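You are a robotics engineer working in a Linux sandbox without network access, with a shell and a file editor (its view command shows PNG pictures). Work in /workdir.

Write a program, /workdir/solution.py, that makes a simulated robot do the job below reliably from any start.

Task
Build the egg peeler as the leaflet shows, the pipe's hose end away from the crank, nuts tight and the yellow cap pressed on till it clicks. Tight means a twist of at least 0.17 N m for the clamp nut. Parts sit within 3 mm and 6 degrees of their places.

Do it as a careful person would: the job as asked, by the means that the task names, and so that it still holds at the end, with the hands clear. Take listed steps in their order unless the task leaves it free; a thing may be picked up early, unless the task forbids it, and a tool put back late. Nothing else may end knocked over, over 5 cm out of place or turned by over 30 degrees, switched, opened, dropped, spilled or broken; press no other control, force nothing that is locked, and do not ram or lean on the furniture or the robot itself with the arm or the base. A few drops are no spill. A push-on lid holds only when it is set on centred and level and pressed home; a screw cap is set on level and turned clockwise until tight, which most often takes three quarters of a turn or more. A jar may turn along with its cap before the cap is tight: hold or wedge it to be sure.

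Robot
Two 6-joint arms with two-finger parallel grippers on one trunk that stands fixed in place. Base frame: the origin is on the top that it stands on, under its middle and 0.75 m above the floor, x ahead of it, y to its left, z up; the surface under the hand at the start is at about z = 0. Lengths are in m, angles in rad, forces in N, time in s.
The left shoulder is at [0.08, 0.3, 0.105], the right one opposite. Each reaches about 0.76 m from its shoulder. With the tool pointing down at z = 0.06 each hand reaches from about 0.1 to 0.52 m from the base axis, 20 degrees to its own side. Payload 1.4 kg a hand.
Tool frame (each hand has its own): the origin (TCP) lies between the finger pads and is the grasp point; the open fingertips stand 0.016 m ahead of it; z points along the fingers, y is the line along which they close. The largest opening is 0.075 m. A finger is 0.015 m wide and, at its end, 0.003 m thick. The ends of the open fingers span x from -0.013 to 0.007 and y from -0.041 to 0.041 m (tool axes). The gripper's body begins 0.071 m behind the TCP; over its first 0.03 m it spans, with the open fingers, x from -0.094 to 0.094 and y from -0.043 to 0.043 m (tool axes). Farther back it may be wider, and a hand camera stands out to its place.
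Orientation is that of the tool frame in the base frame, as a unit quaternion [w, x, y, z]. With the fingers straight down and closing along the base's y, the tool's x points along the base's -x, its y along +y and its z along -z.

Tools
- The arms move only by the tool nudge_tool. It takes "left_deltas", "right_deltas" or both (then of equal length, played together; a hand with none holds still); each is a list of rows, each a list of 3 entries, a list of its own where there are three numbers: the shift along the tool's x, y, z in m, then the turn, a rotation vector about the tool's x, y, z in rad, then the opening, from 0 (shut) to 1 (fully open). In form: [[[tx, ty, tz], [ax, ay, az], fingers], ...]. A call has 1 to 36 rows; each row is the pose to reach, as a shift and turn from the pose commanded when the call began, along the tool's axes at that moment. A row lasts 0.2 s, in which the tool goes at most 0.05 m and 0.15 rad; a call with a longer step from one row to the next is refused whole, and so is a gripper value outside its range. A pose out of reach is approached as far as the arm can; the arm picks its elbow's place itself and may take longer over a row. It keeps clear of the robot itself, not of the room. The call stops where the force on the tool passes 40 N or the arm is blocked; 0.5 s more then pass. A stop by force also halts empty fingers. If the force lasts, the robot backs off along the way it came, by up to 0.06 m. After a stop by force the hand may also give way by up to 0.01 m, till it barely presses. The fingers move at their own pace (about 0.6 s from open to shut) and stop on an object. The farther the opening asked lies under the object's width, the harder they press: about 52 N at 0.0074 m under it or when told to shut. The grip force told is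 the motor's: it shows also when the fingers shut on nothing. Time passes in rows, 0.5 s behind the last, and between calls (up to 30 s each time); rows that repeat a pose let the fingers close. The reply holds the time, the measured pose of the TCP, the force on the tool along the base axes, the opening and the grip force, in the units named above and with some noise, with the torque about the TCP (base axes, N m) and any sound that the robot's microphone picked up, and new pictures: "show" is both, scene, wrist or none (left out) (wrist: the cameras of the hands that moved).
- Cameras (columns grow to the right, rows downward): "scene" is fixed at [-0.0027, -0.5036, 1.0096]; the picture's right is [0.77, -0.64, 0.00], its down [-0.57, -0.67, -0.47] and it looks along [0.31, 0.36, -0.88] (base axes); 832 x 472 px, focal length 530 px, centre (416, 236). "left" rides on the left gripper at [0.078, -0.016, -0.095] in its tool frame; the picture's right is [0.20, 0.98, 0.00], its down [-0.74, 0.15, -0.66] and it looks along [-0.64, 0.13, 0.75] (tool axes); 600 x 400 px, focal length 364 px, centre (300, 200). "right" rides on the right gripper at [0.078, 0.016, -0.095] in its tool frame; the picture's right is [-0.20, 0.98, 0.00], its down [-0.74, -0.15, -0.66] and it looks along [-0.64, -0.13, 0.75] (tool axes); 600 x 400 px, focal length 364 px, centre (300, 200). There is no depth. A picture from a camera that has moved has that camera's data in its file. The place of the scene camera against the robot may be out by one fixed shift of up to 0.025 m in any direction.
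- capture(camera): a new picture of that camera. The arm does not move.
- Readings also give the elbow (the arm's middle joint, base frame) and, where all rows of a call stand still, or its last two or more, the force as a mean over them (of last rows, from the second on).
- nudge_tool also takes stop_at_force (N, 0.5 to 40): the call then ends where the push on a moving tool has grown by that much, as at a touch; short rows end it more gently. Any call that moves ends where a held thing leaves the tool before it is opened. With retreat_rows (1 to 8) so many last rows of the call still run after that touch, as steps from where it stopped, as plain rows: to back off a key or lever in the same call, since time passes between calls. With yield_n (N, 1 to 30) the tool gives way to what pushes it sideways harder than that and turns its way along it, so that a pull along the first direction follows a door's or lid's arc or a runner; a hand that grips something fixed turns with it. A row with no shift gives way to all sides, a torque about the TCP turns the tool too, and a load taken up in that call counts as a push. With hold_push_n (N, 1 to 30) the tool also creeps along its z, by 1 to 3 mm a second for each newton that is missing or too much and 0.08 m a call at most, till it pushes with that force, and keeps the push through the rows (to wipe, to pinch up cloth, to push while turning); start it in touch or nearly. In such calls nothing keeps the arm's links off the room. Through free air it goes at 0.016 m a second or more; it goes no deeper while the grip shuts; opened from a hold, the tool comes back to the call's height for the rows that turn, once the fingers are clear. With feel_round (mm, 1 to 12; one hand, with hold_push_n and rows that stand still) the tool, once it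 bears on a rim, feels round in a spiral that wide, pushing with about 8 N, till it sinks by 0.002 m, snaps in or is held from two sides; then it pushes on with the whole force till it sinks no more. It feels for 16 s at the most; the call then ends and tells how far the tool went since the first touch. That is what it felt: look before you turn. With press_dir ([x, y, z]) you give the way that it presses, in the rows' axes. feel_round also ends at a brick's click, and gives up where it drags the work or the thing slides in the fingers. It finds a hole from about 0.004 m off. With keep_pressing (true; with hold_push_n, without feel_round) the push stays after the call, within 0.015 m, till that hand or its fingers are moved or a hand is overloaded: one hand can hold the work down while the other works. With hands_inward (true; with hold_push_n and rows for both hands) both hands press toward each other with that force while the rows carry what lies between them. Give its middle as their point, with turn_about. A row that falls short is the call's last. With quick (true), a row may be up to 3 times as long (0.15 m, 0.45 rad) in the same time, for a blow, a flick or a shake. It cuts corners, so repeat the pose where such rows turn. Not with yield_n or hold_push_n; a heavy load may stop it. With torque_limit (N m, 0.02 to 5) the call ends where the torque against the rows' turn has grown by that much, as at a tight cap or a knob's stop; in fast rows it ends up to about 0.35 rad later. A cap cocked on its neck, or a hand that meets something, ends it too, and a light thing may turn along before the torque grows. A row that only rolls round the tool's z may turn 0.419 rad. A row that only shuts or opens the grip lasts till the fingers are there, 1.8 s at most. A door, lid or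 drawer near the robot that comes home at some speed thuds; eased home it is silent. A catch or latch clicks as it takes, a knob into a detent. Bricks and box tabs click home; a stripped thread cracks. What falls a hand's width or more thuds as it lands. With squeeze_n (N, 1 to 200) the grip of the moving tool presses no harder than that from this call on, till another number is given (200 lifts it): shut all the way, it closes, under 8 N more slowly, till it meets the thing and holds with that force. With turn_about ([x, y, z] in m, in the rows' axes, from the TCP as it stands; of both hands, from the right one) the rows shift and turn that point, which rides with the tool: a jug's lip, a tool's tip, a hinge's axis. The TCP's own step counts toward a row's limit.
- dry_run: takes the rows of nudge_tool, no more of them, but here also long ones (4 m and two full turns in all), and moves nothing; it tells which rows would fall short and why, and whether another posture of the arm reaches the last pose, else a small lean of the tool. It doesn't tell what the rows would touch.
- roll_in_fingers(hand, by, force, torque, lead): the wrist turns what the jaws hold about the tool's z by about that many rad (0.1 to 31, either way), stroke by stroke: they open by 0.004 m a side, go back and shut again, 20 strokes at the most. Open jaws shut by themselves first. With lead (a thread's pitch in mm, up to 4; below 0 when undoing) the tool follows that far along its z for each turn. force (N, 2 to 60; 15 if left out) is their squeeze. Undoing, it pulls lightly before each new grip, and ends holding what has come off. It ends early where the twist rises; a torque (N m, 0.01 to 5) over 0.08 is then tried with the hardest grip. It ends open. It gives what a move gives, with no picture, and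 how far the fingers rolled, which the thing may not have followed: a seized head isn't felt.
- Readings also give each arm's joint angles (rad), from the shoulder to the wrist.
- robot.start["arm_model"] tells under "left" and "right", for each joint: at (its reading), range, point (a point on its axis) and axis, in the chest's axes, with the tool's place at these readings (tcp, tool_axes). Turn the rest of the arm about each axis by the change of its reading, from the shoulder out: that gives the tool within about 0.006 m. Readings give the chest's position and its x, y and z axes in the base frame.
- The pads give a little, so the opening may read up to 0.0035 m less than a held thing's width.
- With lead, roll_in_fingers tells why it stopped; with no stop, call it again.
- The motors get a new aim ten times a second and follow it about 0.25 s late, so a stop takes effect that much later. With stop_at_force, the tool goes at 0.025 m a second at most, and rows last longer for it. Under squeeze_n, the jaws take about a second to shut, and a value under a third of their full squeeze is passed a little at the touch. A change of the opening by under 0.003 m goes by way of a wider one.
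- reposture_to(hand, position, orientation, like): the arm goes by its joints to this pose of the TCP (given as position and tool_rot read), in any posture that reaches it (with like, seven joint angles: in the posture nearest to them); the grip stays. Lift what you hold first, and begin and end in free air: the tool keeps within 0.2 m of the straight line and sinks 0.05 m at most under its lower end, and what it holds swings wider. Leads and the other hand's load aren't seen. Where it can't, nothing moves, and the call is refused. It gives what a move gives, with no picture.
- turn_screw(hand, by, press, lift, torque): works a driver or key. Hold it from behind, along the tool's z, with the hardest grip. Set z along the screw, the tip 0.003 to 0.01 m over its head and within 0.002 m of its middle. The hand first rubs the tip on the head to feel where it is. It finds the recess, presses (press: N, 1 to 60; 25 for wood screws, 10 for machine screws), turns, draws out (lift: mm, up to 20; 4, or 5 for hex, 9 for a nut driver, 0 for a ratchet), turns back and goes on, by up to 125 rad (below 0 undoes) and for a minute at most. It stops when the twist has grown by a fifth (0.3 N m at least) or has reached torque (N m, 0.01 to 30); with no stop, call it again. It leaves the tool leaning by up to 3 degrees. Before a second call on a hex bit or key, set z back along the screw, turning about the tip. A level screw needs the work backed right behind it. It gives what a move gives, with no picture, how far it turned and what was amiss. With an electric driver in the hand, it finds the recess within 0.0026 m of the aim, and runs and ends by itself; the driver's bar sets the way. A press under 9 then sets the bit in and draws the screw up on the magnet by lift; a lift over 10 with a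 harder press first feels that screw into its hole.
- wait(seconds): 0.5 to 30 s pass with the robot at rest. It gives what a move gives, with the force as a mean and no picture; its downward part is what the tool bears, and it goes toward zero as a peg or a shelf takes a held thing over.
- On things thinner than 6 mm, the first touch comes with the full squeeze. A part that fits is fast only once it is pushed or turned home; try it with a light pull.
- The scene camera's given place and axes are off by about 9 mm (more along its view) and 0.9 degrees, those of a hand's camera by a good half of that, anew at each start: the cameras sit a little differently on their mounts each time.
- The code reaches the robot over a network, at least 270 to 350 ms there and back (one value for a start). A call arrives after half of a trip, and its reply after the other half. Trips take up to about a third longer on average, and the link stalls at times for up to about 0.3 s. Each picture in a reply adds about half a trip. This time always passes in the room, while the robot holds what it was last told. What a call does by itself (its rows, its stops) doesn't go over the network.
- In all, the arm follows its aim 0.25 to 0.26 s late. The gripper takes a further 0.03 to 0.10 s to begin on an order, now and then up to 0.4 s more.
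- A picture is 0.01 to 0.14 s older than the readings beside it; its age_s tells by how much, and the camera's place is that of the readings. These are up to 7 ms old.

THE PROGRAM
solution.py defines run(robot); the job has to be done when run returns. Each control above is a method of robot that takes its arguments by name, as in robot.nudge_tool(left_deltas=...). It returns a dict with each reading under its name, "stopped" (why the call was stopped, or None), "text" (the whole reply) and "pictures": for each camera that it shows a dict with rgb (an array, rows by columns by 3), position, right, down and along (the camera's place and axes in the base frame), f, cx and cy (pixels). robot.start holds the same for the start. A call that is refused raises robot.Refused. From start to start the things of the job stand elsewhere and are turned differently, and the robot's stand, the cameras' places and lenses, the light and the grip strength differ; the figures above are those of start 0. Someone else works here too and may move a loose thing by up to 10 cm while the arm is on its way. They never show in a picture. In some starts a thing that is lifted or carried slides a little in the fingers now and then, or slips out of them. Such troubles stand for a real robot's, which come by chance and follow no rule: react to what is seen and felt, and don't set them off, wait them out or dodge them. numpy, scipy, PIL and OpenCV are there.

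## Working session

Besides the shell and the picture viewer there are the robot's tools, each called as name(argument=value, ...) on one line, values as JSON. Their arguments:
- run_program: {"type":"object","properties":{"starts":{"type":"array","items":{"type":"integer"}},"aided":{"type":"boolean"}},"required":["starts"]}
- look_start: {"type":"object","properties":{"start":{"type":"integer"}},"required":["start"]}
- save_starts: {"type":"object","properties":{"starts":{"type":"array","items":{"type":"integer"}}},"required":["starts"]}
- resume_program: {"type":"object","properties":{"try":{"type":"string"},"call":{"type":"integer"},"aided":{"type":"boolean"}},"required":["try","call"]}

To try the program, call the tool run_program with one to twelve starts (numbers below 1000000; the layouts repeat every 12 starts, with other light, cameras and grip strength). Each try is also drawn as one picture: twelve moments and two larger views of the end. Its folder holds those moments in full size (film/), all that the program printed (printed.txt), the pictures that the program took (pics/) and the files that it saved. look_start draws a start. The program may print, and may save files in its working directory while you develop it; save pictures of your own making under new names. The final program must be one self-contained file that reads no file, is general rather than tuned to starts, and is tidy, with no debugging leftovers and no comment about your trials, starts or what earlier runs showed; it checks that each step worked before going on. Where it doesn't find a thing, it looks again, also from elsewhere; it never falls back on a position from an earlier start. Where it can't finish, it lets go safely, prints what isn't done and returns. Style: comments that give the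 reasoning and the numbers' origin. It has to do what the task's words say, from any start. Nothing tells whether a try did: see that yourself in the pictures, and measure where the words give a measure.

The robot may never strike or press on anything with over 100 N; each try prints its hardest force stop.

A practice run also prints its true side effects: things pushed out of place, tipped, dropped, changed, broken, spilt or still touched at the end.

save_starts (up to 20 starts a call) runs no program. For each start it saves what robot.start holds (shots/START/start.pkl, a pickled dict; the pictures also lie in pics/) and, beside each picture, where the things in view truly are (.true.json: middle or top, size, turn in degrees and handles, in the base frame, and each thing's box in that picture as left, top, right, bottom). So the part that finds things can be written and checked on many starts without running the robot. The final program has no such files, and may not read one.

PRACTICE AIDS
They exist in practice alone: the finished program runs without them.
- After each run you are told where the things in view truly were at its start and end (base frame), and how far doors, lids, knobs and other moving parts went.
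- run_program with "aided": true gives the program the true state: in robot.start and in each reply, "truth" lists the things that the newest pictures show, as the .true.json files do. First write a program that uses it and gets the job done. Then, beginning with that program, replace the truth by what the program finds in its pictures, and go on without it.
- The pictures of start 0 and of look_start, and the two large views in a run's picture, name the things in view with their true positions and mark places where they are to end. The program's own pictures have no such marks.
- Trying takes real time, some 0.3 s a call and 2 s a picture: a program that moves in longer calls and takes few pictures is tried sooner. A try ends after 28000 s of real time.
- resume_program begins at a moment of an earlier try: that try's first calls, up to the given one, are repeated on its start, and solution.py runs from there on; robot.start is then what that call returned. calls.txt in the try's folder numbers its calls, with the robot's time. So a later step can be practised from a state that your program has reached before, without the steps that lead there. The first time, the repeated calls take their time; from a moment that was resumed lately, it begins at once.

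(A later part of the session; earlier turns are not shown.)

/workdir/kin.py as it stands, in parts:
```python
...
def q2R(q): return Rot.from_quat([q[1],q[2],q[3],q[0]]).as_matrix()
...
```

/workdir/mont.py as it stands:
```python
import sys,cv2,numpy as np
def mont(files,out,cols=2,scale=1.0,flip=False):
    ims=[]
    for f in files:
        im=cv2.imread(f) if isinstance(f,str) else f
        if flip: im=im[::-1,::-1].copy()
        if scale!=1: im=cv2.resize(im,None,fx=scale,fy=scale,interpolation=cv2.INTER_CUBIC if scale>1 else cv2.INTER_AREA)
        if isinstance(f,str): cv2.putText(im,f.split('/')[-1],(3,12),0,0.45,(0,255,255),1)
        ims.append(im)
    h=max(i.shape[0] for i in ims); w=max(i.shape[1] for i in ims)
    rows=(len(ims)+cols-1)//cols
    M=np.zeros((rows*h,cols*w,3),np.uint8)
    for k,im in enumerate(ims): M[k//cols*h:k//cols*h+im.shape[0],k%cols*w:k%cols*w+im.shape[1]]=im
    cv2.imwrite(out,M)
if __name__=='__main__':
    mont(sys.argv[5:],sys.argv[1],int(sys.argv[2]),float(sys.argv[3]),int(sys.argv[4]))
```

View /workdir/v/a.png

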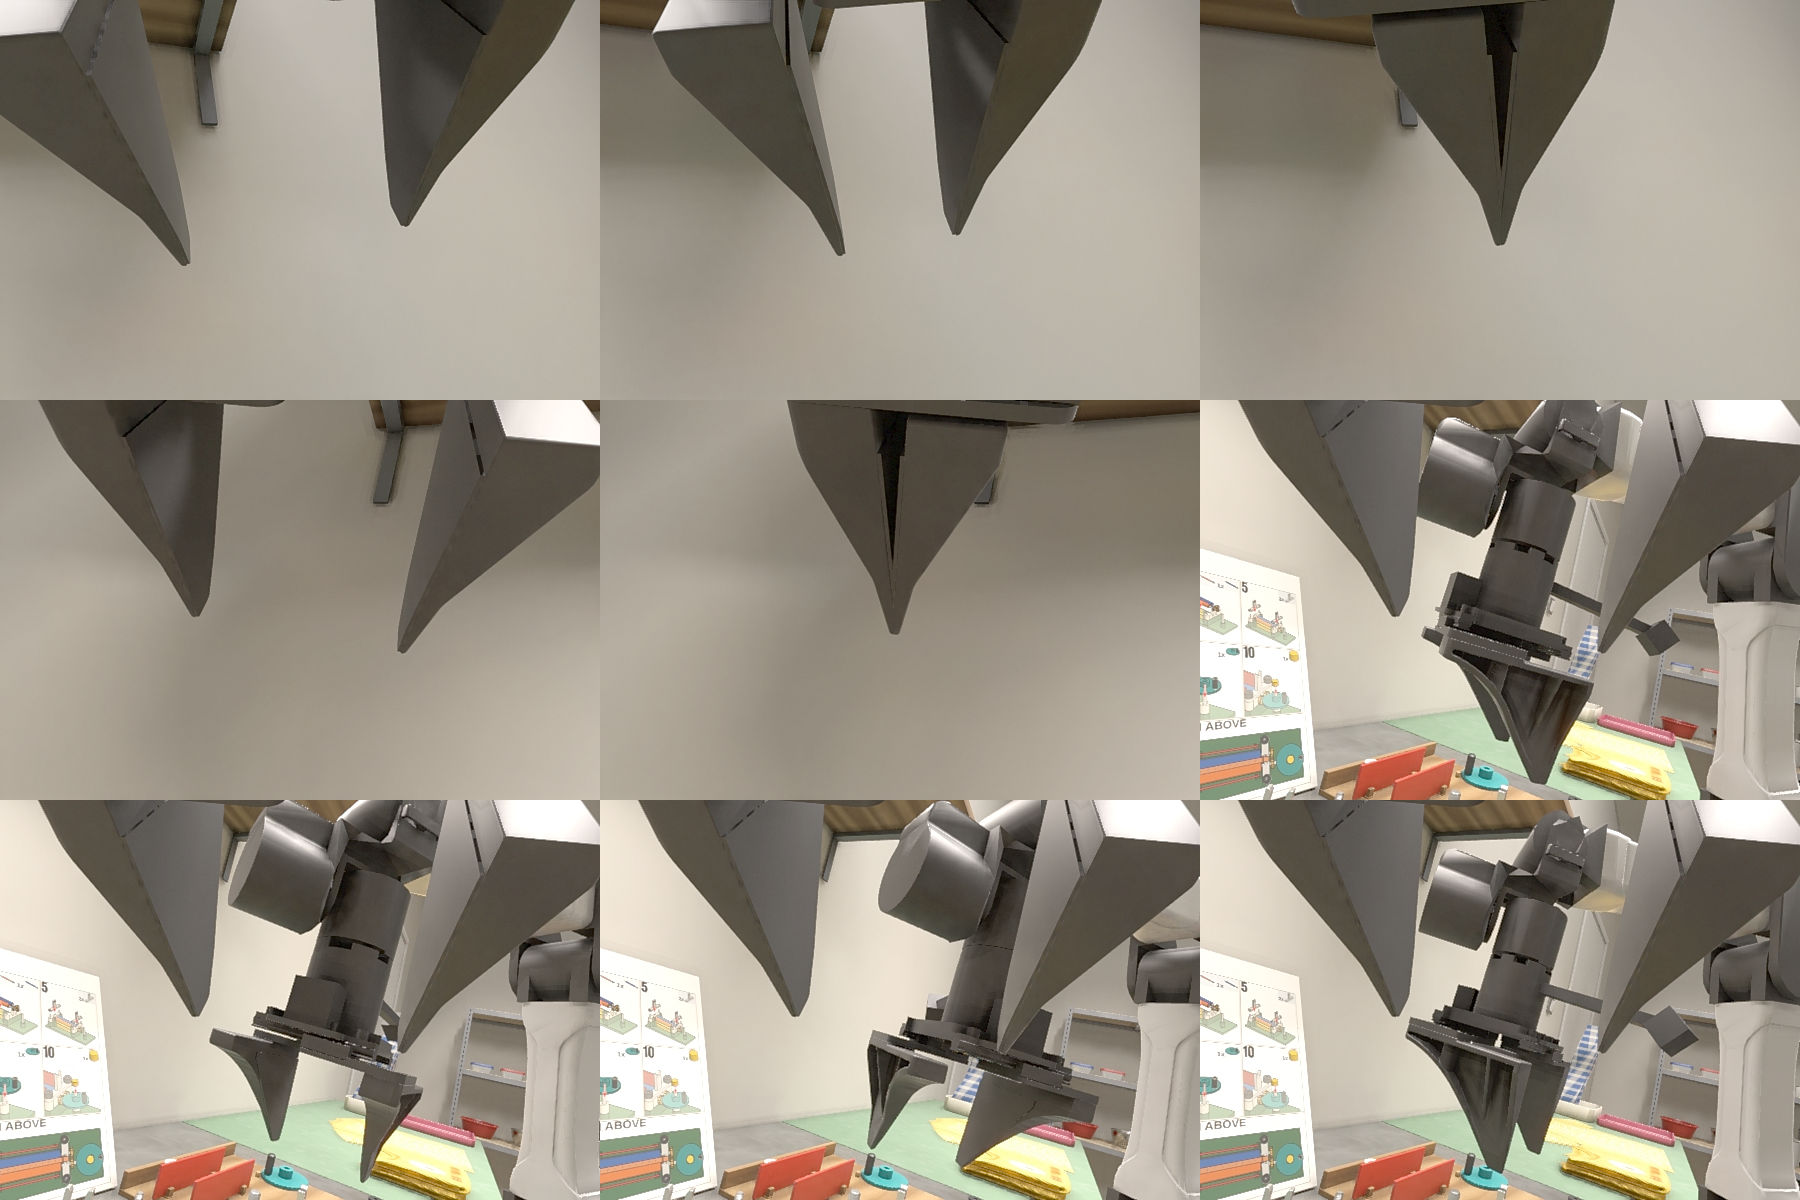

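```bash
cd /workdir; mkdir -p src; cat > src/a_geom.py <<'EOF'
import itertools

import cv2
import numpy as np
from scipy.optimize import least_squares
from scipy.spatial import ConvexHull
from scipy.spatial.transform import Rotation

MM = 0.001
DEG = np.pi / 180
EX, EY, EZ = np.eye(3)
HANDS = ("left", "right")


# ---------------------------------------------------------------- poses

def unit(v):
    return v / np.linalg.norm(v, axis=-1, keepdims=True)


def rot(vector):
    return cv2.Rodrigues(np.asarray(vector, float))[0]


def rotvec(R):
    return Rotation.from_matrix(R).as_rotvec()


def pose(R=None, p=(0, 0, 0)):
    T = np.eye(4)
    if R is not None:
        T[:3, :3] = R
    T[:3, 3] = p
    return T


def shift(x=0.0, y=0.0, z=0.0):
    return pose(None, (x, y, z))


def turn(axis, angle):
    return pose(rot(np.asarray(axis, float) * angle))


def inv(T):
    return pose(T[:3, :3].T, -T[:3, :3].T @ T[:3, 3])


def apply(T, X):
    return np.asarray(X) @ T[:3, :3].T + T[:3, 3]


def nudged(T, step):
    """T shifted by step[:3] and turned about its own origin by step[3:], in outer axes."""
    return pose(rot(step[3:]) @ T[:3, :3], T[:3, 3] + step[:3])


def gap_between(A, B):
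    """The step for which nudged(B, step) is A."""
    return np.r_[A[:3, 3] - B[:3, 3], rotvec(A[:3, :3] @ B[:3, :3].T)]


def heading(v):
    return np.arctan2(v[1], v[0])


def wrap(angle):
    return (angle + np.pi) % (2 * np.pi) - np.pi


def swing(a, b):
    """The smallest rotation that takes direction a to direction b."""
    a, b = unit(np.asarray(a, float)), unit(np.asarray(b, float))
    axis = np.cross(a, b)
    size = np.linalg.norm(axis)
    if size < 1e-9:
        return np.eye(3) if a @ b > 0 else rot(np.pi * across(a)[0])
    return rot(axis / size * np.arctan2(size, a @ b))


def across(axis):
    """Two unit vectors square to the axis and to each other."""
    u = unit(np.cross(axis, EX if abs(axis[0]) < 0.8 else EY))
    return u, np.cross(axis, u)


# ---------------------------------------------------------------- solid models

class Solid:
    """A convex body: its bounding planes, its corners and points along its edges."""

    def __init__(self, corners, paint):
        self.paint = paint
        self.corners = np.asarray(corners, float)
        planes = ConvexHull(self.corners).equations
        self.planes = planes[np.unique(np.round(planes, 5), axis=0, return_index=True)[1]]
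        self.barrel = None
        self.edges = []

    def with_straight_edges(self):
        touches = np.abs(self.corners @ self.planes[:, :3].T + self.planes[:, 3]) < 1e-6
        for i, j in itertools.combinations(range(len(self.corners)), 2):
            if (touches[i] & touches[j]).sum() >= 2:
                self.edges.append(line_points(self.corners[i], self.corners[j]))
        return self


EDGE_STEP = 1.5 * MM


def line_points(a, b):
    n = max(1, int(np.linalg.norm(b - a) / EDGE_STEP))
    s = (np.arange(n)[:, None] + 0.5) / n
    return np.c_[a + s * (b - a), np.tile(unit(b - a), (n, 1))]


def circle_points(centre, axis, radius, n=None):
    u, v = across(axis)
    n = n or max(16, int(2 * np.pi * radius / EDGE_STEP))
    a = 2 * np.pi * np.arange(n)[:, None] / n
    return np.c_[centre + radius * (np.cos(a) * u + np.sin(a) * v), np.cos(a) * v - np.sin(a) * u]


def hull(corners_mm, paint):
    return Solid(np.array(corners_mm, float) * MM, paint).with_straight_edges()


def box(xs, ys, zs, paint):
    return hull(list(itertools.product(xs, ys, zs)), paint)


def slab(xs, outline_yz, paint):
    return hull([(x, y, z) for x in xs for y, z in outline_yz], paint)


def rod(axis, through, radius, span, paint):
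    """A cylinder along a coordinate axis; all lengths in mm."""
    ends = [(np.array(through, float) + axis * s) * MM for s in span]
    solid = Solid(np.vstack([circle_points(e, axis, radius * MM, 16)[:, :3] for e in ends]), paint)
    solid.edges = [circle_points(e, axis, radius * MM) for e in ends]
    solid.barrel = np.r_[ends[0], ends[1], radius * MM]
    return solid


def post(x, y, radius, zs, paint):
    return rod(EZ, (x, y, 0), radius, zs, paint)


def bore(x, y, z, radius):
    """The rim of an upright hole: seen as an edge, but it hides nothing."""
    return circle_points(np.array([x, y, z]) * MM, EZ, radius * MM)


class Shape:
    """A union of solids, with the edges that a camera can see of it."""

    def __init__(self, solids, rims=()):
        self.solids = solids
        self.planes = np.vstack([s.planes for s in solids])
        self.first = np.cumsum([0] + [len(s.planes) for s in solids[:-1]])
        self.corners = np.vstack([s.corners for s in solids])
        self.barrels = [s.barrel for s in solids if s.barrel is not None]
        edges = np.vstack([e for s in solids for e in s.edges])
        self.edges = np.vstack([edges[self._creased(edges)], *rims])

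    def _creased(self, edges):
        """Where solids join flush there is no edge: the body fills half a turn around it."""
        X, t = edges[:, :3], edges[:, 3:]
        u = unit(np.cross(t, [0.31, 0.57, 0.76]))
        v = np.cross(t, u)
        filled = np.mean([self.depth(X + 0.6 * MM * (np.cos(a) * u + np.sin(a) * v)) > 0
                          for a in np.arange(24) * np.pi / 12], axis=0)
        return (filled < 0.44) | ((filled > 0.6) & (filled < 0.9))

    def depth(self, X):
        """How far points lie inside the shape; below zero, about how far outside."""
        out = X @ self.planes[:, :3].T + self.planes[:, 3]
        return -np.maximum.reduceat(out, self.first, axis=1).min(axis=1)

    def outline(self, eye):
        """Edge points and their directions, with the sides of the cylinders as seen from eye."""
        lines = [self.edges]
        for barrel in self.barrels:
            a, b, radius = barrel[:3], barrel[3:6], barrel[6]
            axis = unit(b - a)
            to_eye = (eye - a) - axis * ((eye - a) @ axis)
            far = np.linalg.norm(to_eye)
            if far > 1.05 * radius:
                near = to_eye / far
                side = np.cross(axis, near) * np.sqrt(1 - (radius / far) ** 2)
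                for sign in (-1, 1):
                    rim = radius * (near * radius / far + sign * side)
                    lines.append(line_points(a + rim, b + rim))
        return np.vstack(lines)

    def hides(self, X, eye, grow=-0.25 * MM):
        """Whether the shape, grown by so much, lies between the points and the eye."""
        normals = self.planes[:, :3].astype(np.float32)
        start = X.astype(np.float32) @ normals.T + (self.planes[:, 3] - grow).astype(np.float32)
        rate = (eye - X).astype(np.float32) @ normals.T
        rate[np.abs(rate) < 1e-9] = 1e-9
        t = -start / rate
        enter = np.maximum.reduceat(np.where(rate < 0, t, 0), self.first, axis=1)
        leave = np.minimum.reduceat(np.where(rate > 0, t, 1), self.first, axis=1)
        return (np.maximum(enter, 0) < np.minimum(leave, 1)).any(axis=1)
EOF
cat > vis0.py <<'EOF'
exec(open('/workdir/src/a_geom.py').read())
class View:
    def __init__(s,p):
        s.rgb=p['rgb']; s.f=p['f']; s.c=np.array([p['cx'],p['cy']])-0.5
        R=np.array([p['right'],p['down'],p['along']]).T; U,_,Vt=np.linalg.svd(R)
        s.T=pose(U@Vt,p['position']); s.h,s.w=s.rgb.shape[:2]
        im=cv2.GaussianBlur(s.rgb.astype(np.float32),(0,0),0.7)
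        Y=im.mean(2); ch=np.dstack([Y,im[...,0]-im[...,1],im[...,2]-im[...,1]])
        ch/=1
        lev=(cv2.GaussianBlur(Y,(0,0),6)+30)[...,None]
        s.gx=cv2.Scharr(ch,-1,1,0)/32/lev; s.gy=cv2.Scharr(ch,-1,0,1)/32/lev
        s.mask=np.ones((s.h,s.w),bool)
    def px(s,Xc): return s.c+s.f*Xc[:,:2]/Xc[:,2:]
def visible(v,shape,T,occ=(),maxn=700):
    """T: part in camera"""
    eye=inv(T)[:3,3]; E=shape.outline(eye); X=apply(T,E[:,:3])
    ok=X[:,2]>0.02; E,X=E[ok],X[ok]; uv=v.px(X)
    ok=(uv[:,0]>3)&(uv[:,0]<v.w-4)&(uv[:,1]>3)&(uv[:,1]<v.h-4); E,uv=E[ok],uv[ok]
    ok=v.mask[uv[:,1].astype(int),uv[:,0].astype(int)]; E=E[ok]
    if len(E)>2*maxn: E=E[np.linspace(0,len(E)-1,2*maxn).astype(int)]
    if len(E): E=E[~shape.hides(E[:,:3],eye)]
    for sh,To in occ:
        if len(E):
            A=inv(To)@T; E=E[~sh.hides(apply(A,E[:,:3]),inv(To)[:3,3],0.0005)]
    return E
def project(v,T,E):
    X=apply(T,E[:,:3]); t=E[:,3:]@T[:3,:3].T
    d=t[:,:2]-X[:,:2]/X[:,2:]*t[:,2:]; ln=np.linalg.norm(d,axis=1)+1e-9
    return X,v.px(X),np.c_[-d[:,1],d[:,0]]/ln[:,None],ln
def profile(v,uv,n,L):
    s=np.arange(-L,L+0.01,0.5,dtype=np.float32)
    mx=(uv[:,:1]+n[:,:1]*s).astype(np.float32); my=(uv[:,1:]+n[:,1:]*s).astype(np.float32)
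    gx=cv2.remap(v.gx,mx,my,cv2.INTER_LINEAR); gy=cv2.remap(v.gy,mx,my,cv2.INTER_LINEAR)
    gn=((gx*n[:,0,None,None]+gy*n[:,1,None,None])**2).sum(2); ga=(gx**2+gy**2).sum(2)+1e-9
    g=np.sqrt(gn)*(gn/ga)**2
    pk=np.zeros_like(g,bool); pk[:,1:-1]=(g[:,1:-1]>g[:,:-2])&(g[:,1:-1]>=g[:,2:])
    a,b,c=np.roll(g,1,1),g,np.roll(g,-1,1)
    at=s+0.25*np.where(pk,(a-c)/np.minimum(a-2*b+c,-1e-9),0)
    return at,np.where(pk,g**2/(g**2+0.03**2),0)
def fit(v,shape,T,sigmas=(6,3,1.5,0.8),occ=(),info=None,T0=None):
    T0=T if T0 is None else T0
    info=np.diag([1/0.05**2]*3+[1/0.3**2]*3) if info is None else info
    for sg in sigmas:
        E=visible(v,shape,T,occ)
        if len(E)<10: return T,0,0,None
        X,uv0,n,ln=project(v,T,E); at,st=profile(v,uv0,n,np.ceil(2.5*sg+1))
        for it in range(4):
            X=apply(T,E[:,:3]); uv=v.px(X); r=((uv-uv0)*n).sum(1)
            w=st*np.exp(-0.5*((at-r[:,None])/sg)**2); W=w.sum(1)+1e-9
            e=(w*at).sum(1)/W-r; wt=W/(W+0.15)*np.minimum(ln,1)*w.max(1)
            a=np.c_[n,-(n*X[:,:2]).sum(1)/X[:,2]]*v.f/X[:,2:]
            J=np.c_[a,np.cross(X-T[:3,3],a)]
            H=(J*wt[:,None]).T@J/(sg*2)**2
            step=np.linalg.solve(H+info,J.T@(wt*e)/(sg*2)**2+info@gap_between(T0,T))
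            T=nudged(T,step)
    sc=(w.max(1)*np.minimum(ln,1)).sum()/np.minimum(ln,1).sum()
    return T,sc,len(E),H
def score(v,shape,T,occ=(),sg=0.7):
    E=visible(v,shape,T,occ,3000)
    if len(E)<5: return 0,0
    X,uv,n,ln=project(v,T,E); at,st=profile(v,uv,n,3)
    return ((st*np.exp(-0.5*(at/sg)**2)).max(1)*np.minimum(ln,1)).sum(),np.minimum(ln,1).sum()
def draw(v,items,s=2,gam=0.7,occ=()):
    im=np.clip(255*(v.rgb[:,:,::-1]/255.)**gam,0,255).astype(np.uint8); im=cv2.resize(im,None,fx=s,fy=s,interpolation=cv2.INTER_CUBIC)
    for sh,T in items:
        E=visible(v,sh,T,occ,3000)
        if len(E):
            for u in (v.px(apply(T,E[:,:3]))+0.5)*s-0.5: cv2.circle(im,tuple(np.round(u*16).astype(int)),12,(255,0,255),-1,cv2.LINE_AA,4)
    return im
EOF
cat > t1.py <<'EOF'
from vis0 import *
import pickle
from mont import mont
def frame(P):
    S=[box((-150,150),(-65,65),(0,P['pl']),'green')]
    for x,sg in ((-125,1),(45,-1)):
        S.append(box((x-P['pw'],x+P['pw']),(-P['py'],P['py']),(P['pl'],P['pz']),'green'))
        for y in (-1,1):
            S.append(post(x,P['sy']*y,P['sr'],(P['pz'],P['sz']),'steel'))
            a,b,c=x+sg*P['ua'],x+sg*P['ub'],x+sg*P['uc']; yc=35*y
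            S+= [box((a,b),(yc-P['uo'],yc+P['uo']),(P['pl'],P['uz']),'green')]+[box((b,c),(yc+k*P['ui'],yc+k*P['uo']),(P['pl'],P['uz']),'green') for k in (-1,1)]
    S+=[post(P['bx'],P['by'],P['br'],(P['pl'],P['bz']),'green'),post(P['bx'],P['by'],P['kr'],(P['bz'],P['kz']),'steel')]
    return Shape(S)
P=dict(pl=10,pw=11,py=59.5,pz=40,sy=47,sr=3,sz=95,ua=14.5,ub=16,uc=27.2,uo=6.2,ui=3,uz=70,bx=113,by=-13,br=10,bz=38,kr=5,kz=105)
def fingermask(v):
    Y=v.rgb.astype(float); m=np.ones((400,600),np.uint8); return m
if __name__=='__main__':
    L=pickle.load(open('runs/005_start1/log.pkl','rb'))
    F=frame(P); Tw=pose(rot(EZ*-np.pi/2),(0.33,-0.005,0))
    ims=[]
    for i in (1,2,3,9):
        (h,p),=L[i]['pictures'].items(); v=View(p); T=inv(v.T)@Tw
        ims.append(draw(v,[(F,T)],1.5))
    mont(ims,'v/a.png',2,1,1)
EOF
python3 t1.py
```

```text
(no output)
```

View /workdir/v/a.png

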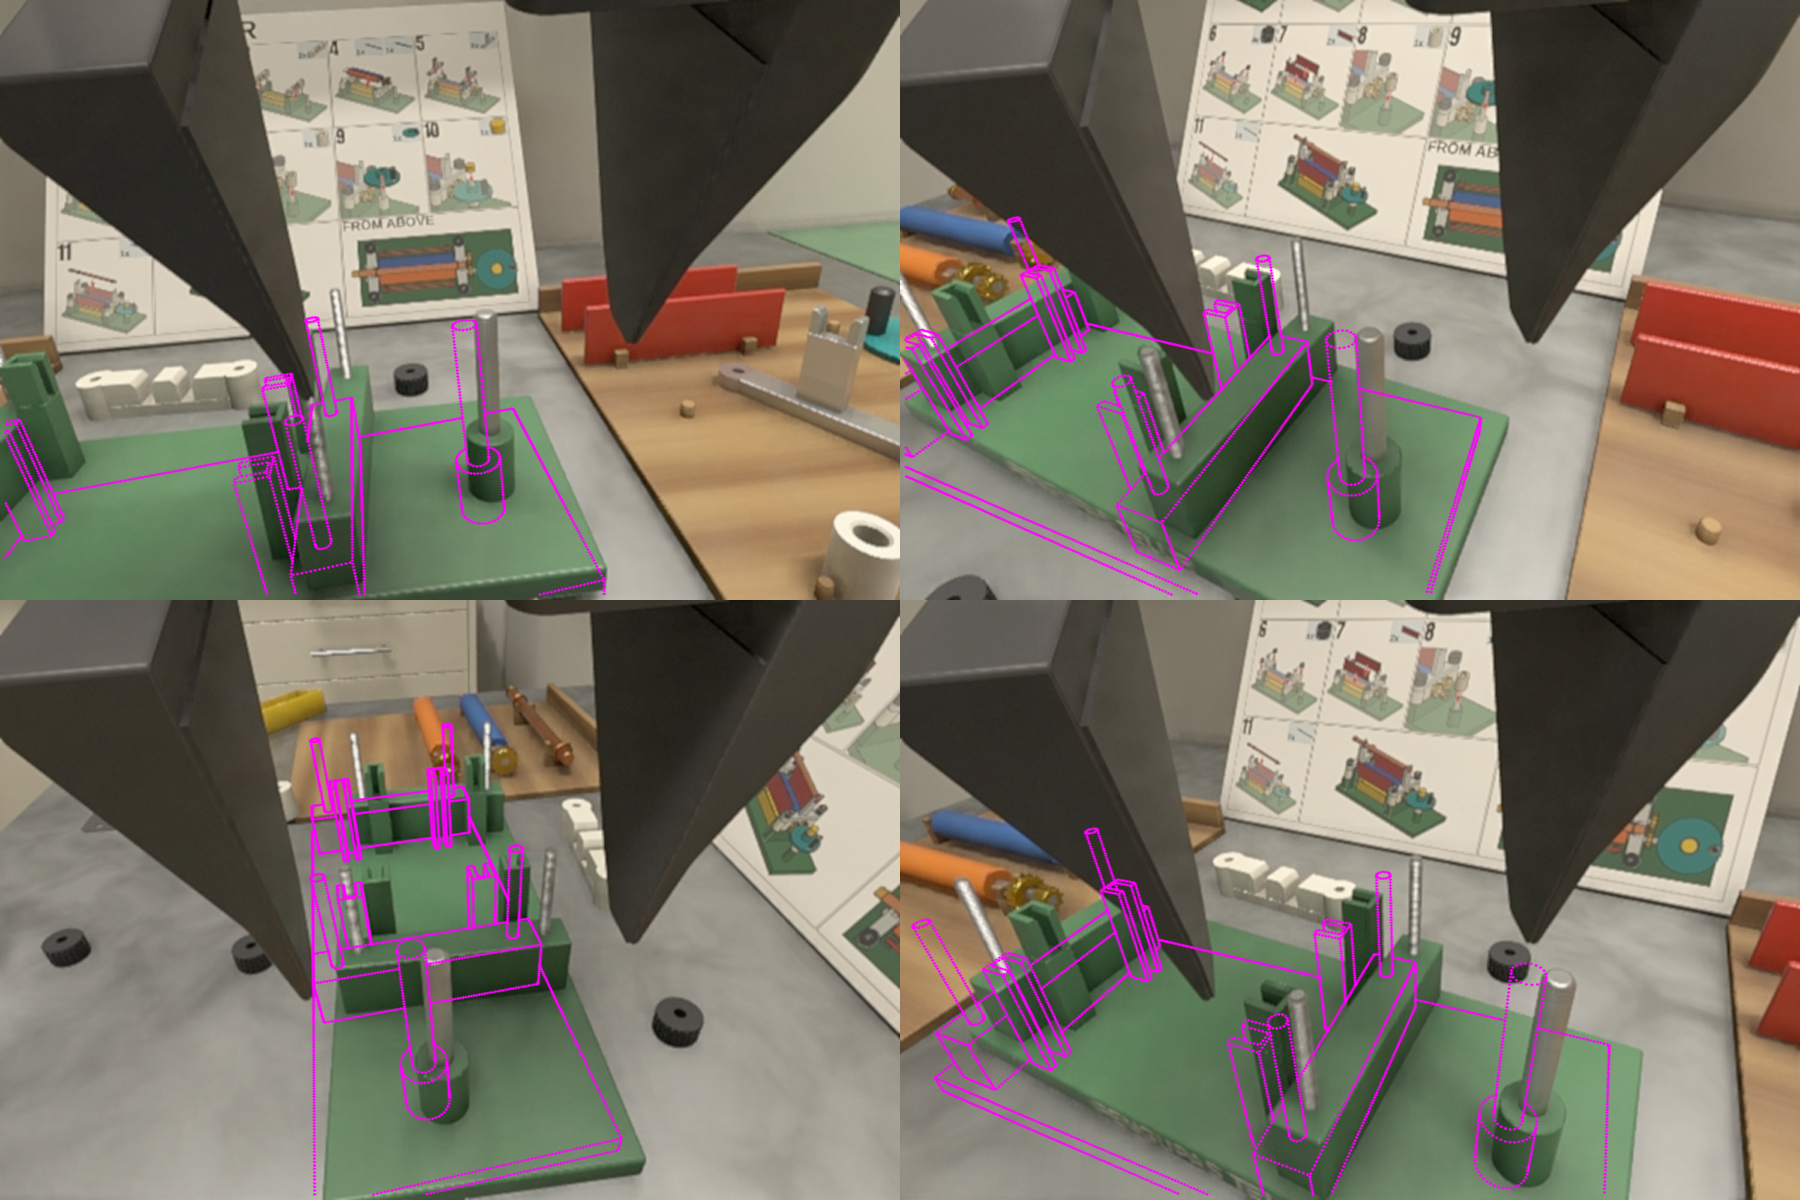

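```bash
cd /workdir; cat > t2.py <<'EOF'
from vis0 import *
from kin import q2R
import pickle
L=pickle.load(open('runs/008_start5/log.pkl','rb'))
np.set_printoptions(precision=4,suppress=True,linewidth=170)
ims=[]
for i in (0,2,6,8):
    r=L[i]; (h,p),=r['pictures'].items(); v=View(p)
    Tt=pose(q2R(r[h+'_tool_rot']),r[h+'_position']); C=inv(Tt)@v.T
    if i in(0,6): print(h,v.f,C[:3].T)
    Y=cv2.GaussianBlur(v.rgb.mean(2),(0,0),0.7); bg=np.median(Y[60:130]); m=(Y<0.68*bg).astype(np.uint8)
    print(i,r[h+'_finger_gap'])
    for c in cv2.findContours(m,cv2.RETR_EXTERNAL,cv2.CHAIN_APPROX_NONE)[0]:
        if len(c)>300: print('  ',[tuple(int(t) for t in x) for x in cv2.approxPolyDP(c,1.2,True)[:,0]])
    im=np.clip(255*(v.rgb[110:400,:,::-1]/255.)**0.5*1.2,0,255).astype(np.uint8); ims.append(cv2.resize(im,None,fx=1.5,fy=1.5))
from mont import mont
mont(ims,'v/a.png',2)
EOF
python3 t2.py
```

```text
right 364.0 [[-0.2013  0.9795 -0.0017]
 [-0.7383 -0.1528 -0.6569]
 [-0.6437 -0.131   0.754 ]
 [ 0.0778  0.0157 -0.0948]]
0 0.0752
   [(198, 174), (193, 173), (190, 175), (157, 229), (60, 339), (45, 360), (24, 399), (225, 399), (215, 250), (210, 202), (208, 193)]
   [(410, 136), (410, 164), (418, 205), (419, 219), (411, 225), (409, 235), (404, 241), (400, 257), (385, 266), (382, 272), (381, 291), (384, 323), (379, 347), (363, 399), (525, 399), (541, 368), (599, 363), (599, 223), (594, 219), (567, 218), (558, 215), (551, 216), (546, 213), (541, 214), (539, 212), (536, 214), (526, 209), (522, 210), (518, 206), (513, 205), (510, 201), (506, 202), (495, 196), (489, 195), (491, 193), (487, 189), (483, 188), (481, 190), (476, 187), (471, 190), (457, 179), (418, 134), (413, 134)]
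2 0.0381
   [(599, 220), (588, 217), (569, 217), (564, 214), (559, 214), (559, 211), (555, 214), (545, 212), (540, 209), (526, 209), (516, 201), (511, 202), (505, 197), (503, 198), (494, 195), (490, 190), (484, 189), (482, 187), (483, 185), (480, 188), (476, 186), (470, 188), (463, 180), (461, 185), (455, 190), (450, 190), (446, 196), (439, 198), (436, 202), (435, 201), (433, 204), (429, 205), (423, 211), (415, 215), (394, 196), (363, 145), (358, 144), (354, 147), (362, 199), (386, 317), (386, 324), (381, 333), (379, 346), (369, 379), (364, 391), (276, 398), (274, 394), (262, 238), (256, 190), (247, 166), (241, 165), (238, 168), (210, 225), (120, 345), (113, 359), (98, 399), (460, 399), (457, 395), (457, 386), (459, 379), (463, 376), (541, 368), (545, 366), (547, 369), (531, 399), (599, 399)]
left 364.0 [[ 0.2047  0.9788 -0.0012]
 [-0.7386  0.1536 -0.6564]
 [-0.6423  0.1353  0.7544]
 [ 0.0779 -0.0172 -0.0949]]
6 0.075
   [(401, 183), (390, 204), (386, 237), (376, 395), (328, 393), (315, 399), (561, 399), (541, 359), (531, 344), (439, 236), (407, 183)]
   [(201, 148), (198, 146), (194, 147), (163, 187), (152, 198), (90, 246), (88, 245), (89, 243), (83, 239), (81, 243), (78, 242), (76, 244), (75, 239), (71, 239), (72, 240), (69, 241), (67, 238), (64, 239), (57, 237), (45, 238), (32, 235), (2, 235), (0, 237), (0, 353), (93, 362), (97, 369), (107, 399), (243, 399), (239, 384), (240, 379), (237, 377), (241, 372), (240, 369), (243, 365), (250, 365), (247, 362), (252, 361), (249, 358), (254, 357), (255, 354), (259, 352), (257, 351), (259, 349), (262, 350), (262, 345), (264, 343), (265, 344), (267, 340), (269, 341), (267, 339), (271, 336), (270, 332), (274, 327), (270, 325), (270, 322), (268, 321), (269, 319), (272, 320), (273, 316), (270, 313), (271, 309), (267, 308), (268, 305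), (271, 305), (269, 303), (271, 299), (267, 296), (266, 291), (270, 290), (264, 284), (265, 283), (263, 282), (261, 284), (260, 281), (257, 282), (256, 279), (254, 280), (252, 276), (248, 276), (246, 274), (247, 273), (244, 275), (243, 273), (241, 274), (237, 271), (233, 274), (228, 271), (229, 269), (225, 273), (219, 267), (214, 266), (212, 262), (207, 263), (205, 261), (205, 256), (201, 259), (203, 260), (199, 262), (197, 260), (197, 255), (193, 253), (189, 261), (184, 261), (201, 173)]
8 0.0381
   [(493, 399), (476, 354), (468, 339), (387, 229), (363, 177), (359, 174), (353, 177), (345, 201), (339, 252), (329, 386), (327, 391), (238, 383), (242, 379), (246, 378), (239, 376), (238, 374), (243, 367), (244, 368), (248, 358), (260, 353), (258, 349), (261, 349), (264, 345), (266, 345), (263, 343), (266, 336), (272, 337), (270, 336), (271, 333), (269, 332), (273, 330), (277, 333), (282, 329), (280, 327), (276, 327), (275, 324), (274, 330), (269, 328), (271, 325), (267, 322), (272, 322), (273, 318), (267, 314), (272, 312), (270, 312), (267, 307), (269, 304), (269, 299), (267, 300), (264, 297), (266, 294), (270, 296), (268, 292), (265, 292), (264, 289), (266, 286), (263, 285), (265, 283), (264, 282), (262, 285), (260, 282), (261, 281), (253, 280), (251, 278), (249, 282), (245, 283), (245, 278), (240, 278), (237, 276), (237, 273), (234, 273), (253, 164), (253, 157), (249, 155), (245, 157), (221, 202), (179, 244), (178, 242), (181, 239), (177, 242), (174, 239), (171, 242), (167, 239), (165, 242), (160, 237), (156, 241), (150, 239), (148, 241), (147, 237), (144, 239), (141, 234), (135, 237), (134, 234), (129, 237), (128, 236), (128, 238), (124, 241), (121, 241), (120, 239), (118, 240), (117, 238), (118, 240), (115, 242), (104, 241), (103, 243), (101, 240), (96, 241), (94, 239),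 (91, 242), (85, 242), (81, 239), (79, 243), (75, 243), (73, 240), (71, 243), (71, 238), (69, 238), (70, 240), (68, 241), (65, 237), (61, 238), (59, 236), (42, 234), (35, 236), (32, 234), (6, 234), (4, 236), (0, 236), (0, 399), (100, 399), (85, 361), (87, 357), (89, 360), (95, 362), (152, 367), (180, 372), (180, 374), (176, 375), (178, 379), (178, 388), (181, 390), (180, 392), (186, 397), (188, 396), (189, 399)]
```

View /workdir/v/a.png

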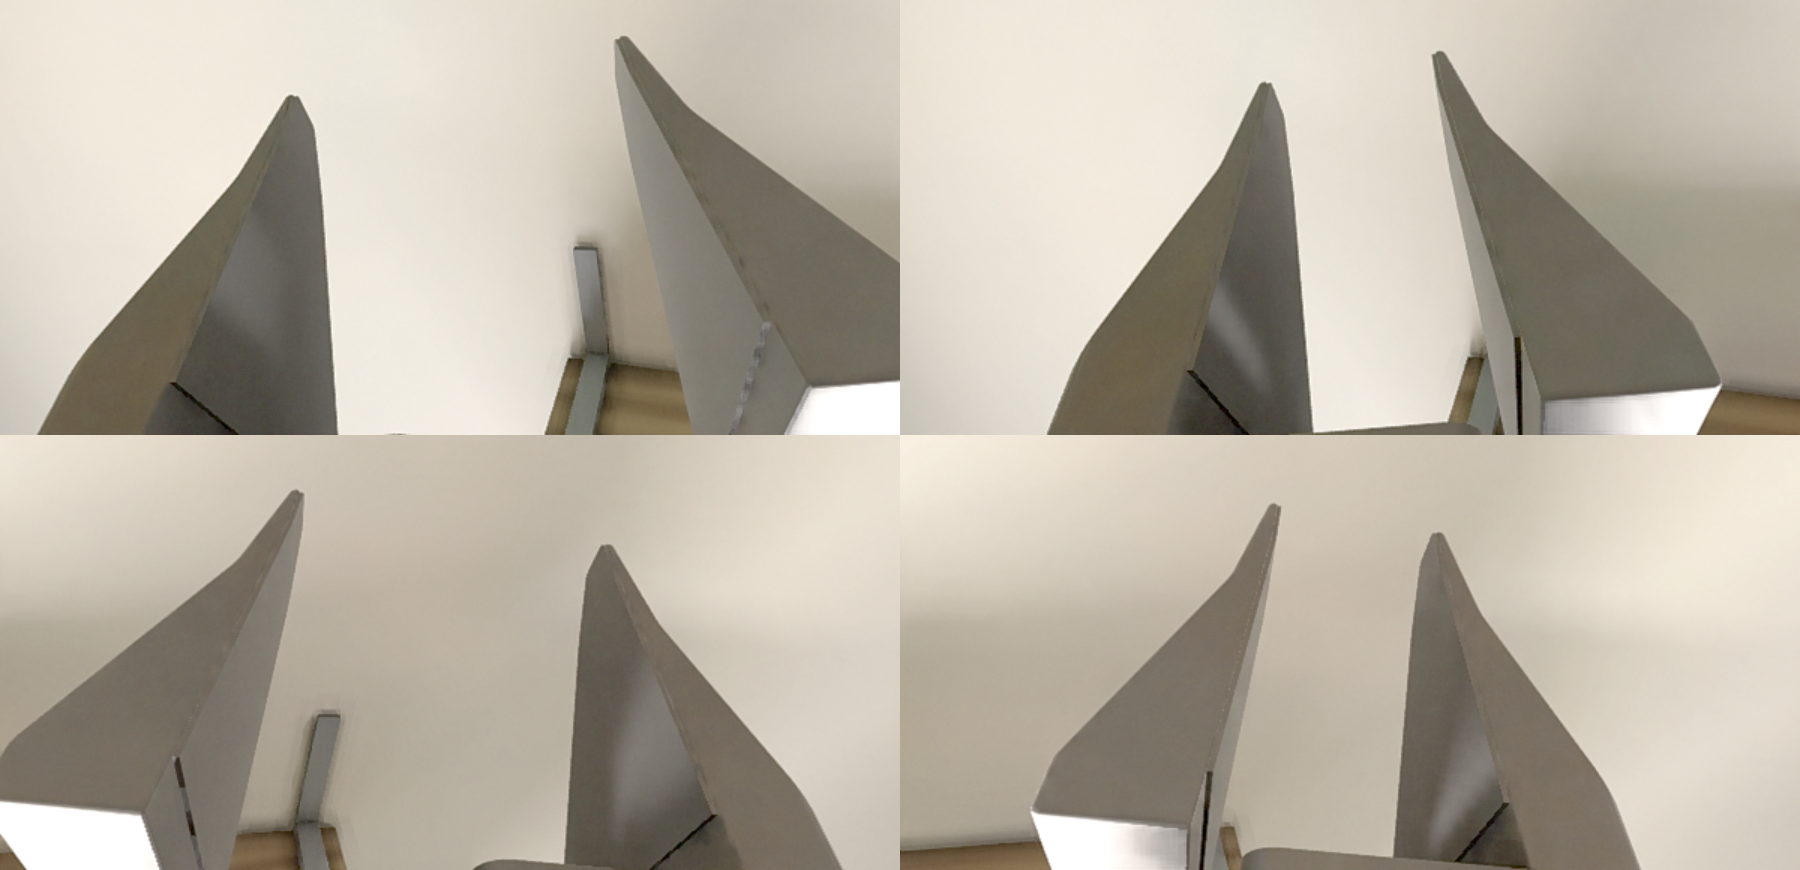

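```bash
cd /workdir; cat > t2.py <<'EOF'
from vis0 import *
np.set_printoptions(precision=1,suppress=True,linewidth=170)
def C(h):
    s=1 if h=='right' else -1
    al=unit(np.array([-0.078,-0.016*s,0.095])*[1,1,0]); 
    R=np.array([[-0.2013*s,0.9795,-0.0017],[-0.7383,-0.1528*s,-0.6569],[-0.6437,-0.131*s,0.754]]).T
    return R,np.array([78,16*s,-95.])
def t(h,sg,a,b,g1,g2,oy=0):
    R,o=C(h); A=np.zeros((3,3)); B=np.zeros(3)
    for (X,Y),g in ((a,g1),((b[0]-900,b[1]),g2)):
        d=unit(R@np.array([((X+.5)/1.5-300)/364,((Y-oy+.5)/1.5+110-200)/364,1])); M=np.eye(3)-np.outer(d,d); A+=M; B+=M@(o-[0,sg*g/2,0])
    return np.linalg.solve(A,B)
for n,sg,a,b in [('tip',-1,(293,96),(1266,83)),('far',-1,(314,128),(1284,118)),('kink',-1,(237,178),(1222,165)),('obase',-1,(88,351),(1084,346)),('groove',-1,(172,382),(1188,370)),('tip',1,(623,37),(1439,51)),('kink',1,(688,107),(1488,126)),('front',1,(809,386),(1541,402)),('groove',1,(767,321),(1518,338))]:
    print('R',n,sg,t('right',sg,a,b,75.2,38.1))
for n,sg,a,b in [('tip',-1,(297,490),(1275,504)),('kink',-1,(240,559),(1232,574)),('obase',-1,(14,737),(1057,755)),('front',-1,(142,812),(1189,828)),('groove',-1,(176,757),(1209,771)),('tip',1,(607,545),(1438,533)),('far',1,(587,577),(1421,566)),('kink',1,(661,625),(1481,611)),('obase',1,(800,790),(1607,785)),('groove',1,(715,816),(1506,803))]:
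    print('L',n,sg,t('left',sg,a,b,75.0,38.1,435))
EOF
python3 t2.py; python3 - <<'EOF'
import cv2,numpy as np
from mont import mont
ims=[]
for h in ('right','left'):
  for s in range(0,12,2):
    ims.append(cv2.imread(f'/workdir/shots/{s}/pics/000_{h}.png')[100:])
mont(ims,'/workdir/v/a.png',6,0.5)
EOF
```

```text
R tip -1 [ 7.   0.3 11.5]
R far -1 [-4.   1.5 11.5]
R kink -1 [  7.4  -5.7 -15.6]
R obase -1 [  0.7 -27.1 -47.9]
R groove -1 [  6.   -3.7 -57.4]
R tip 1 [ 8.5  3.5 10.2]
R kink 1 [  7.    9.4 -15.1]
R front 1 [  9.1   5.8 -67.3]
R groove 1 [  7.9   5.1 -58.5]
L tip -1 [ 1.7  0.3 14.3]
L kink -1 [  0.1  -5.8 -10.6]
L obase -1 [  2.1 -22.8 -54.5]
L front -1 [  2.5  -3.  -63. ]
L groove -1 [  1.4  -2.1 -54.4]
L tip 1 [ 0.9  3.3 14.4]
L far 1 [-10.4   2.2  14.2]
L kink 1 [  2.1   9.  -13.3]
L obase 1 [ -2.4  27.6 -47.2]
L groove 1 [  1.6   5.3 -55.1]
```

View /workdir/v/a.png

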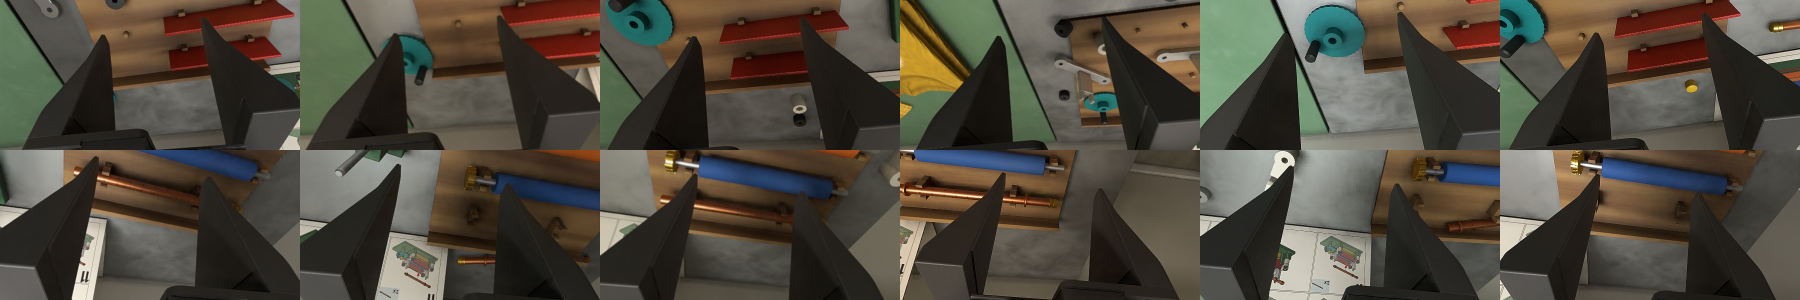

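```bash
cd /workdir; cat >> t2.py <<'EOF'
print()
for h,y,pts,off in (('right',-37.6+1.7,[(208,193),(210,202),(215,250),(225,399)],(7.7,11)),('left',37.5+1.7,[(390,204),(386,237),(376,395)],(1.3,14.3))):
    R,o=C(h)
    for u,v in pts:
        d=R@np.array([(u+.5-300)/364,(v+.5-200)/364,1]); X=o+d*(y-o[1])/d[1]; print(h,X-[off[0],y,off[1]])
EOF
python3 t2.py | tail -7; python3 - <<'EOF'
import cv2,numpy as np,glob
from mont import mont
F=sorted(f for f in glob.glob('/workdir/runs/008_start5/pics/*.png') if '000_' not in f)
ims=[np.clip(255*(cv2.imread(F[i])[::-1,::-1][130:400,190:500]/255.)**0.5,0,255).astype(np.uint8) for i in (12,14,16)]
mont(ims,'/workdir/v/a.png',3,2)
EOF
```

```text
right [-10.1   0.    0.2]
right [-13.1   0.   -1.6]
right [-25.3   0.  -15.3]
right [-55.6   0.  -56.7]
left [-11.7   0.    0. ]
left [-21.    0.   -9.5]
left [-54.8   0.  -56.5]
```

View /workdir/v/a.png

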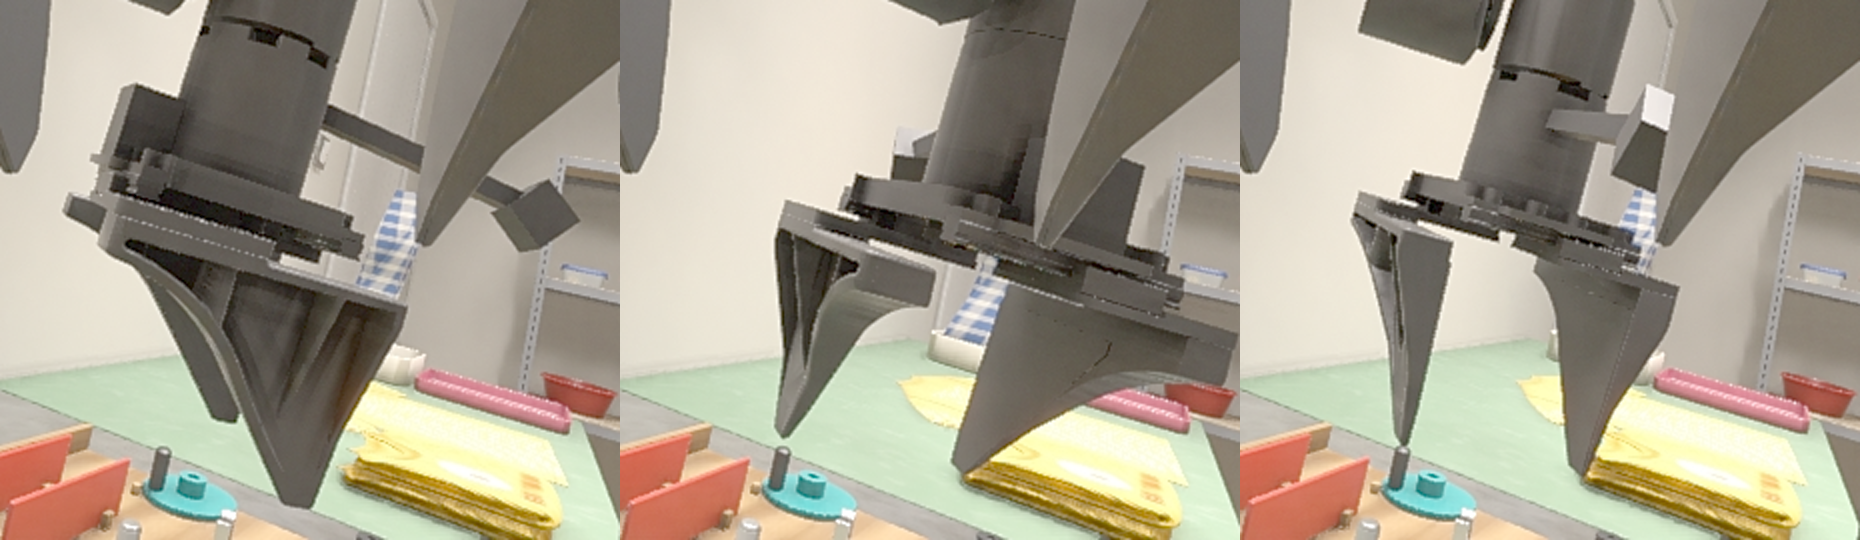

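```bash
cd /workdir; cat > t3.py <<'EOF'
from vis0 import *
from kin import q2R
import pickle
np.set_printoptions(precision=2,suppress=True,linewidth=170)
V0=np.array([(-50,0,-40),(-6.5,0,16),(4.5,0,16),(4.5,2.5,16),(4.5,7.5,-11),(2,25,-48),(4.5,3,-50)],float)
ED=[(0,1),(1,2),(3,4),(4,5),(2,3)]
def pts(V,gap):
    out=[]
    for sg in (-1,1):
        W=(V*[1,sg,1]+[0,sg*gap*500,0])*MM
        for k,(a,b) in enumerate(ED):
            n=(30,6,16,24,2)[k]; s=(np.arange(n)[:,None]+.5)/n
            out.append(np.c_[W[a]+s*(W[b]-W[a]),np.tile(unit(W[b]-W[a]),(n,1))])
    return np.vstack(out)
obs=[]
L=pickle.load(open('runs/008_start5/log.pkl','rb'))
for i in (0,1,2,6,7,8):
    r=L[i]; (h,p),=r['pictures'].items(); obs.append(((5,h),View(p),r[h+'_finger_gap'],pose(q2R(r[h+'_tool_rot']),r[h+'_position'])))
for s in range(12):
    r=pickle.load(open(f'shots/{s}/start.pkl','rb'))
    for h in HANDS: obs.append(((s,h),View(r['pictures'][h]),r[h+'_finger_gap'],pose(q2R(r[h+'_tool_rot']),r[h+'_position'])))
keys=sorted({o[0] for o in obs}); N={}
for k,v,g,Tt in obs: N.setdefault(k,inv(Tt)@v.T)
print(np.mean([N[k] for k in keys if k[1]=='right'],0)*1000,np.mean([N[k] for k in keys if k[1]=='left'],0)*1000,[o[1].f for o in obs[6::2]])
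x=np.r_[np.zeros(21),np.zeros(6*len(keys))]
def T_(x,k): i=21+6*keys.index(k); return inv(nudged(N[k],x[i:i+6]*[MM,MM,MM,DEG,DEG,DEG]))
# coarse: camera shift
for k,v,g,Tt in obs:
    if g<0.07: continue
    E=pts(V0,g); best=None
    gm=np.sqrt((v.gx**2+v.gy**2).sum(2)); gm=cv2.GaussianBlur(np.minimum(gm,0.1),(0,0),1.5)
    for d in itertools.product(np.arange(-7,7.1,1),repeat=3):
        uv=v.px(apply(inv(N[k]),E[:,:3]-np.array(d)*MM)); sc=gm[np.clip(uv[:,1].round().astype(int),0,399),np.clip(uv[:,0].round().astype(int),0,599)].sum()
        if best is None or sc>best[0]: best=(sc,d)
    i=21+6*keys.index(k); x[i:i+3]=best[1]
for sg in (4,3,2,1.5,1,0.8):
    A=[]
    for k,v,g,Tt in obs:
        E=pts(V0+x[:21].reshape(7,3),g); X,uv,n,ln=project(v,T_(x,k),E); at,st=profile(v,uv,n,np.ceil(2.5*sg+1))
        w=st*np.exp(-0.5*(at/sg)**2); j=w.argmax(1); I=np.arange(len(j)); A.append((uv+n*at[I,j,None],n,w[I,j]))
    def res(x):
        o=[(((v.px(apply(T_(x,k),pts(V0+x[:21].reshape(7,3),g)[:,:3]))-a[0])*a[1]).sum(1)*np.sqrt(a[2])) for (k,v,g,Tt),a in zip(obs,A)]
        return np.concatenate(o+[x[:21]/3,(x[21:].reshape(-1,6)/[2.5,2.5,2.5,.4,.4,.4]).ravel()*2])
    x=least_squares(res,x,max_nfev=4).x
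    print(sg,np.mean([a[2].mean() for a in A]))
print(V0+x[:21].reshape(7,3)); print(x[21:].reshape(-1,6)[:10],x[21:].reshape(-1,6).mean(0),x[21:].reshape(-1,6).std(0)); print([round(a[2].mean(),2) for a in A])
EOF
time python3 t3.py
```

```text
[[-202.97 -738.37 -643.12   77.96]
 [ 979.18 -153.09 -133.27   15.87]
 [  -0.06 -656.78  754.08  -95.01]
 [   0.      0.      0.   1000.  ]] [[ 203.14 -738.28 -643.17   77.67]
 [ 979.15  152.8   133.85  -16.92]
 [  -0.54 -656.95  753.93  -94.81]
 [   0.      0.      0.   1000.  ]] [364.0, 364.0, 364.0, 364.0, 364.0, 364.0, 364.0, 364.0, 364.0, 364.0, 364.0, 364.0]
4 0.8590090306849024
3 0.8711614556727345
2 0.9029803350581113
1.5 0.8995266944807029
1 0.8747460380987451
0.8 0.8513700342621714
[[-52.7    2.27 -37.45]
 [ -7.04  -0.39  13.75]
 [  4.67   0.19  16.38]
 [  5.92   2.58  16.25]
 [  6.21   7.4  -11.79]
 [  6.36  22.69 -48.73]
 [  4.5    3.   -50.  ]]
[[-5.07  1.79 -3.58 -0.22 -0.45  0.05]
 [ 3.3  -0.65 -5.05  0.25  0.11  0.  ]
 [-1.28  2.31 -1.61  0.21  0.22 -0.15]
 [-2.7   4.08  3.13 -0.22 -0.02 -0.19]
 [-3.19 -2.23  3.27 -0.1  -0.13  0.1 ]
 [-0.62  2.46 -2.34  0.07  0.2  -0.18]
 [-2.04  2.47  1.94  0.03  0.1  -0.15]
 [ 0.4   3.16 -8.45 -0.11 -0.25  0.06]
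 [ 1.13  0.86  3.38 -0.32  0.36  0.19]
 [-2.07  1.65  3.28 -0.18 -0.25  0.11]] [-0.03  0.59  0.   -0.03 -0.    0.02] [3.37 2.59 4.79 0.22 0.3  0.18]
[np.float64(0.9), np.float64(0.91), np.float64(0.91), np.float64(0.93), np.float64(0.86), np.float64(0.91), np.float64(0.46), np.float64(0.88), np.float64(0.87), np.float64(0.89), np.float64(0.87), np.float64(0.83), np.float64(0.9), np.float64(0.87), np.float64(0.82), np.float64(0.89), np.float64(0.9), np.float64(0.9), np.float64(0.88), np.float64(0.9), np.float64(0.81), np.float64(0.9), np.float64(0.88), np.float64(0.42), np.float64(0.85), np.float64(0.85), np.float64(0.88), np.float64(0.92), np.float64(0.87), np.float64(0.87)]
real	0m48.712s
user	0m52.885s
sys	0m0.624s
```

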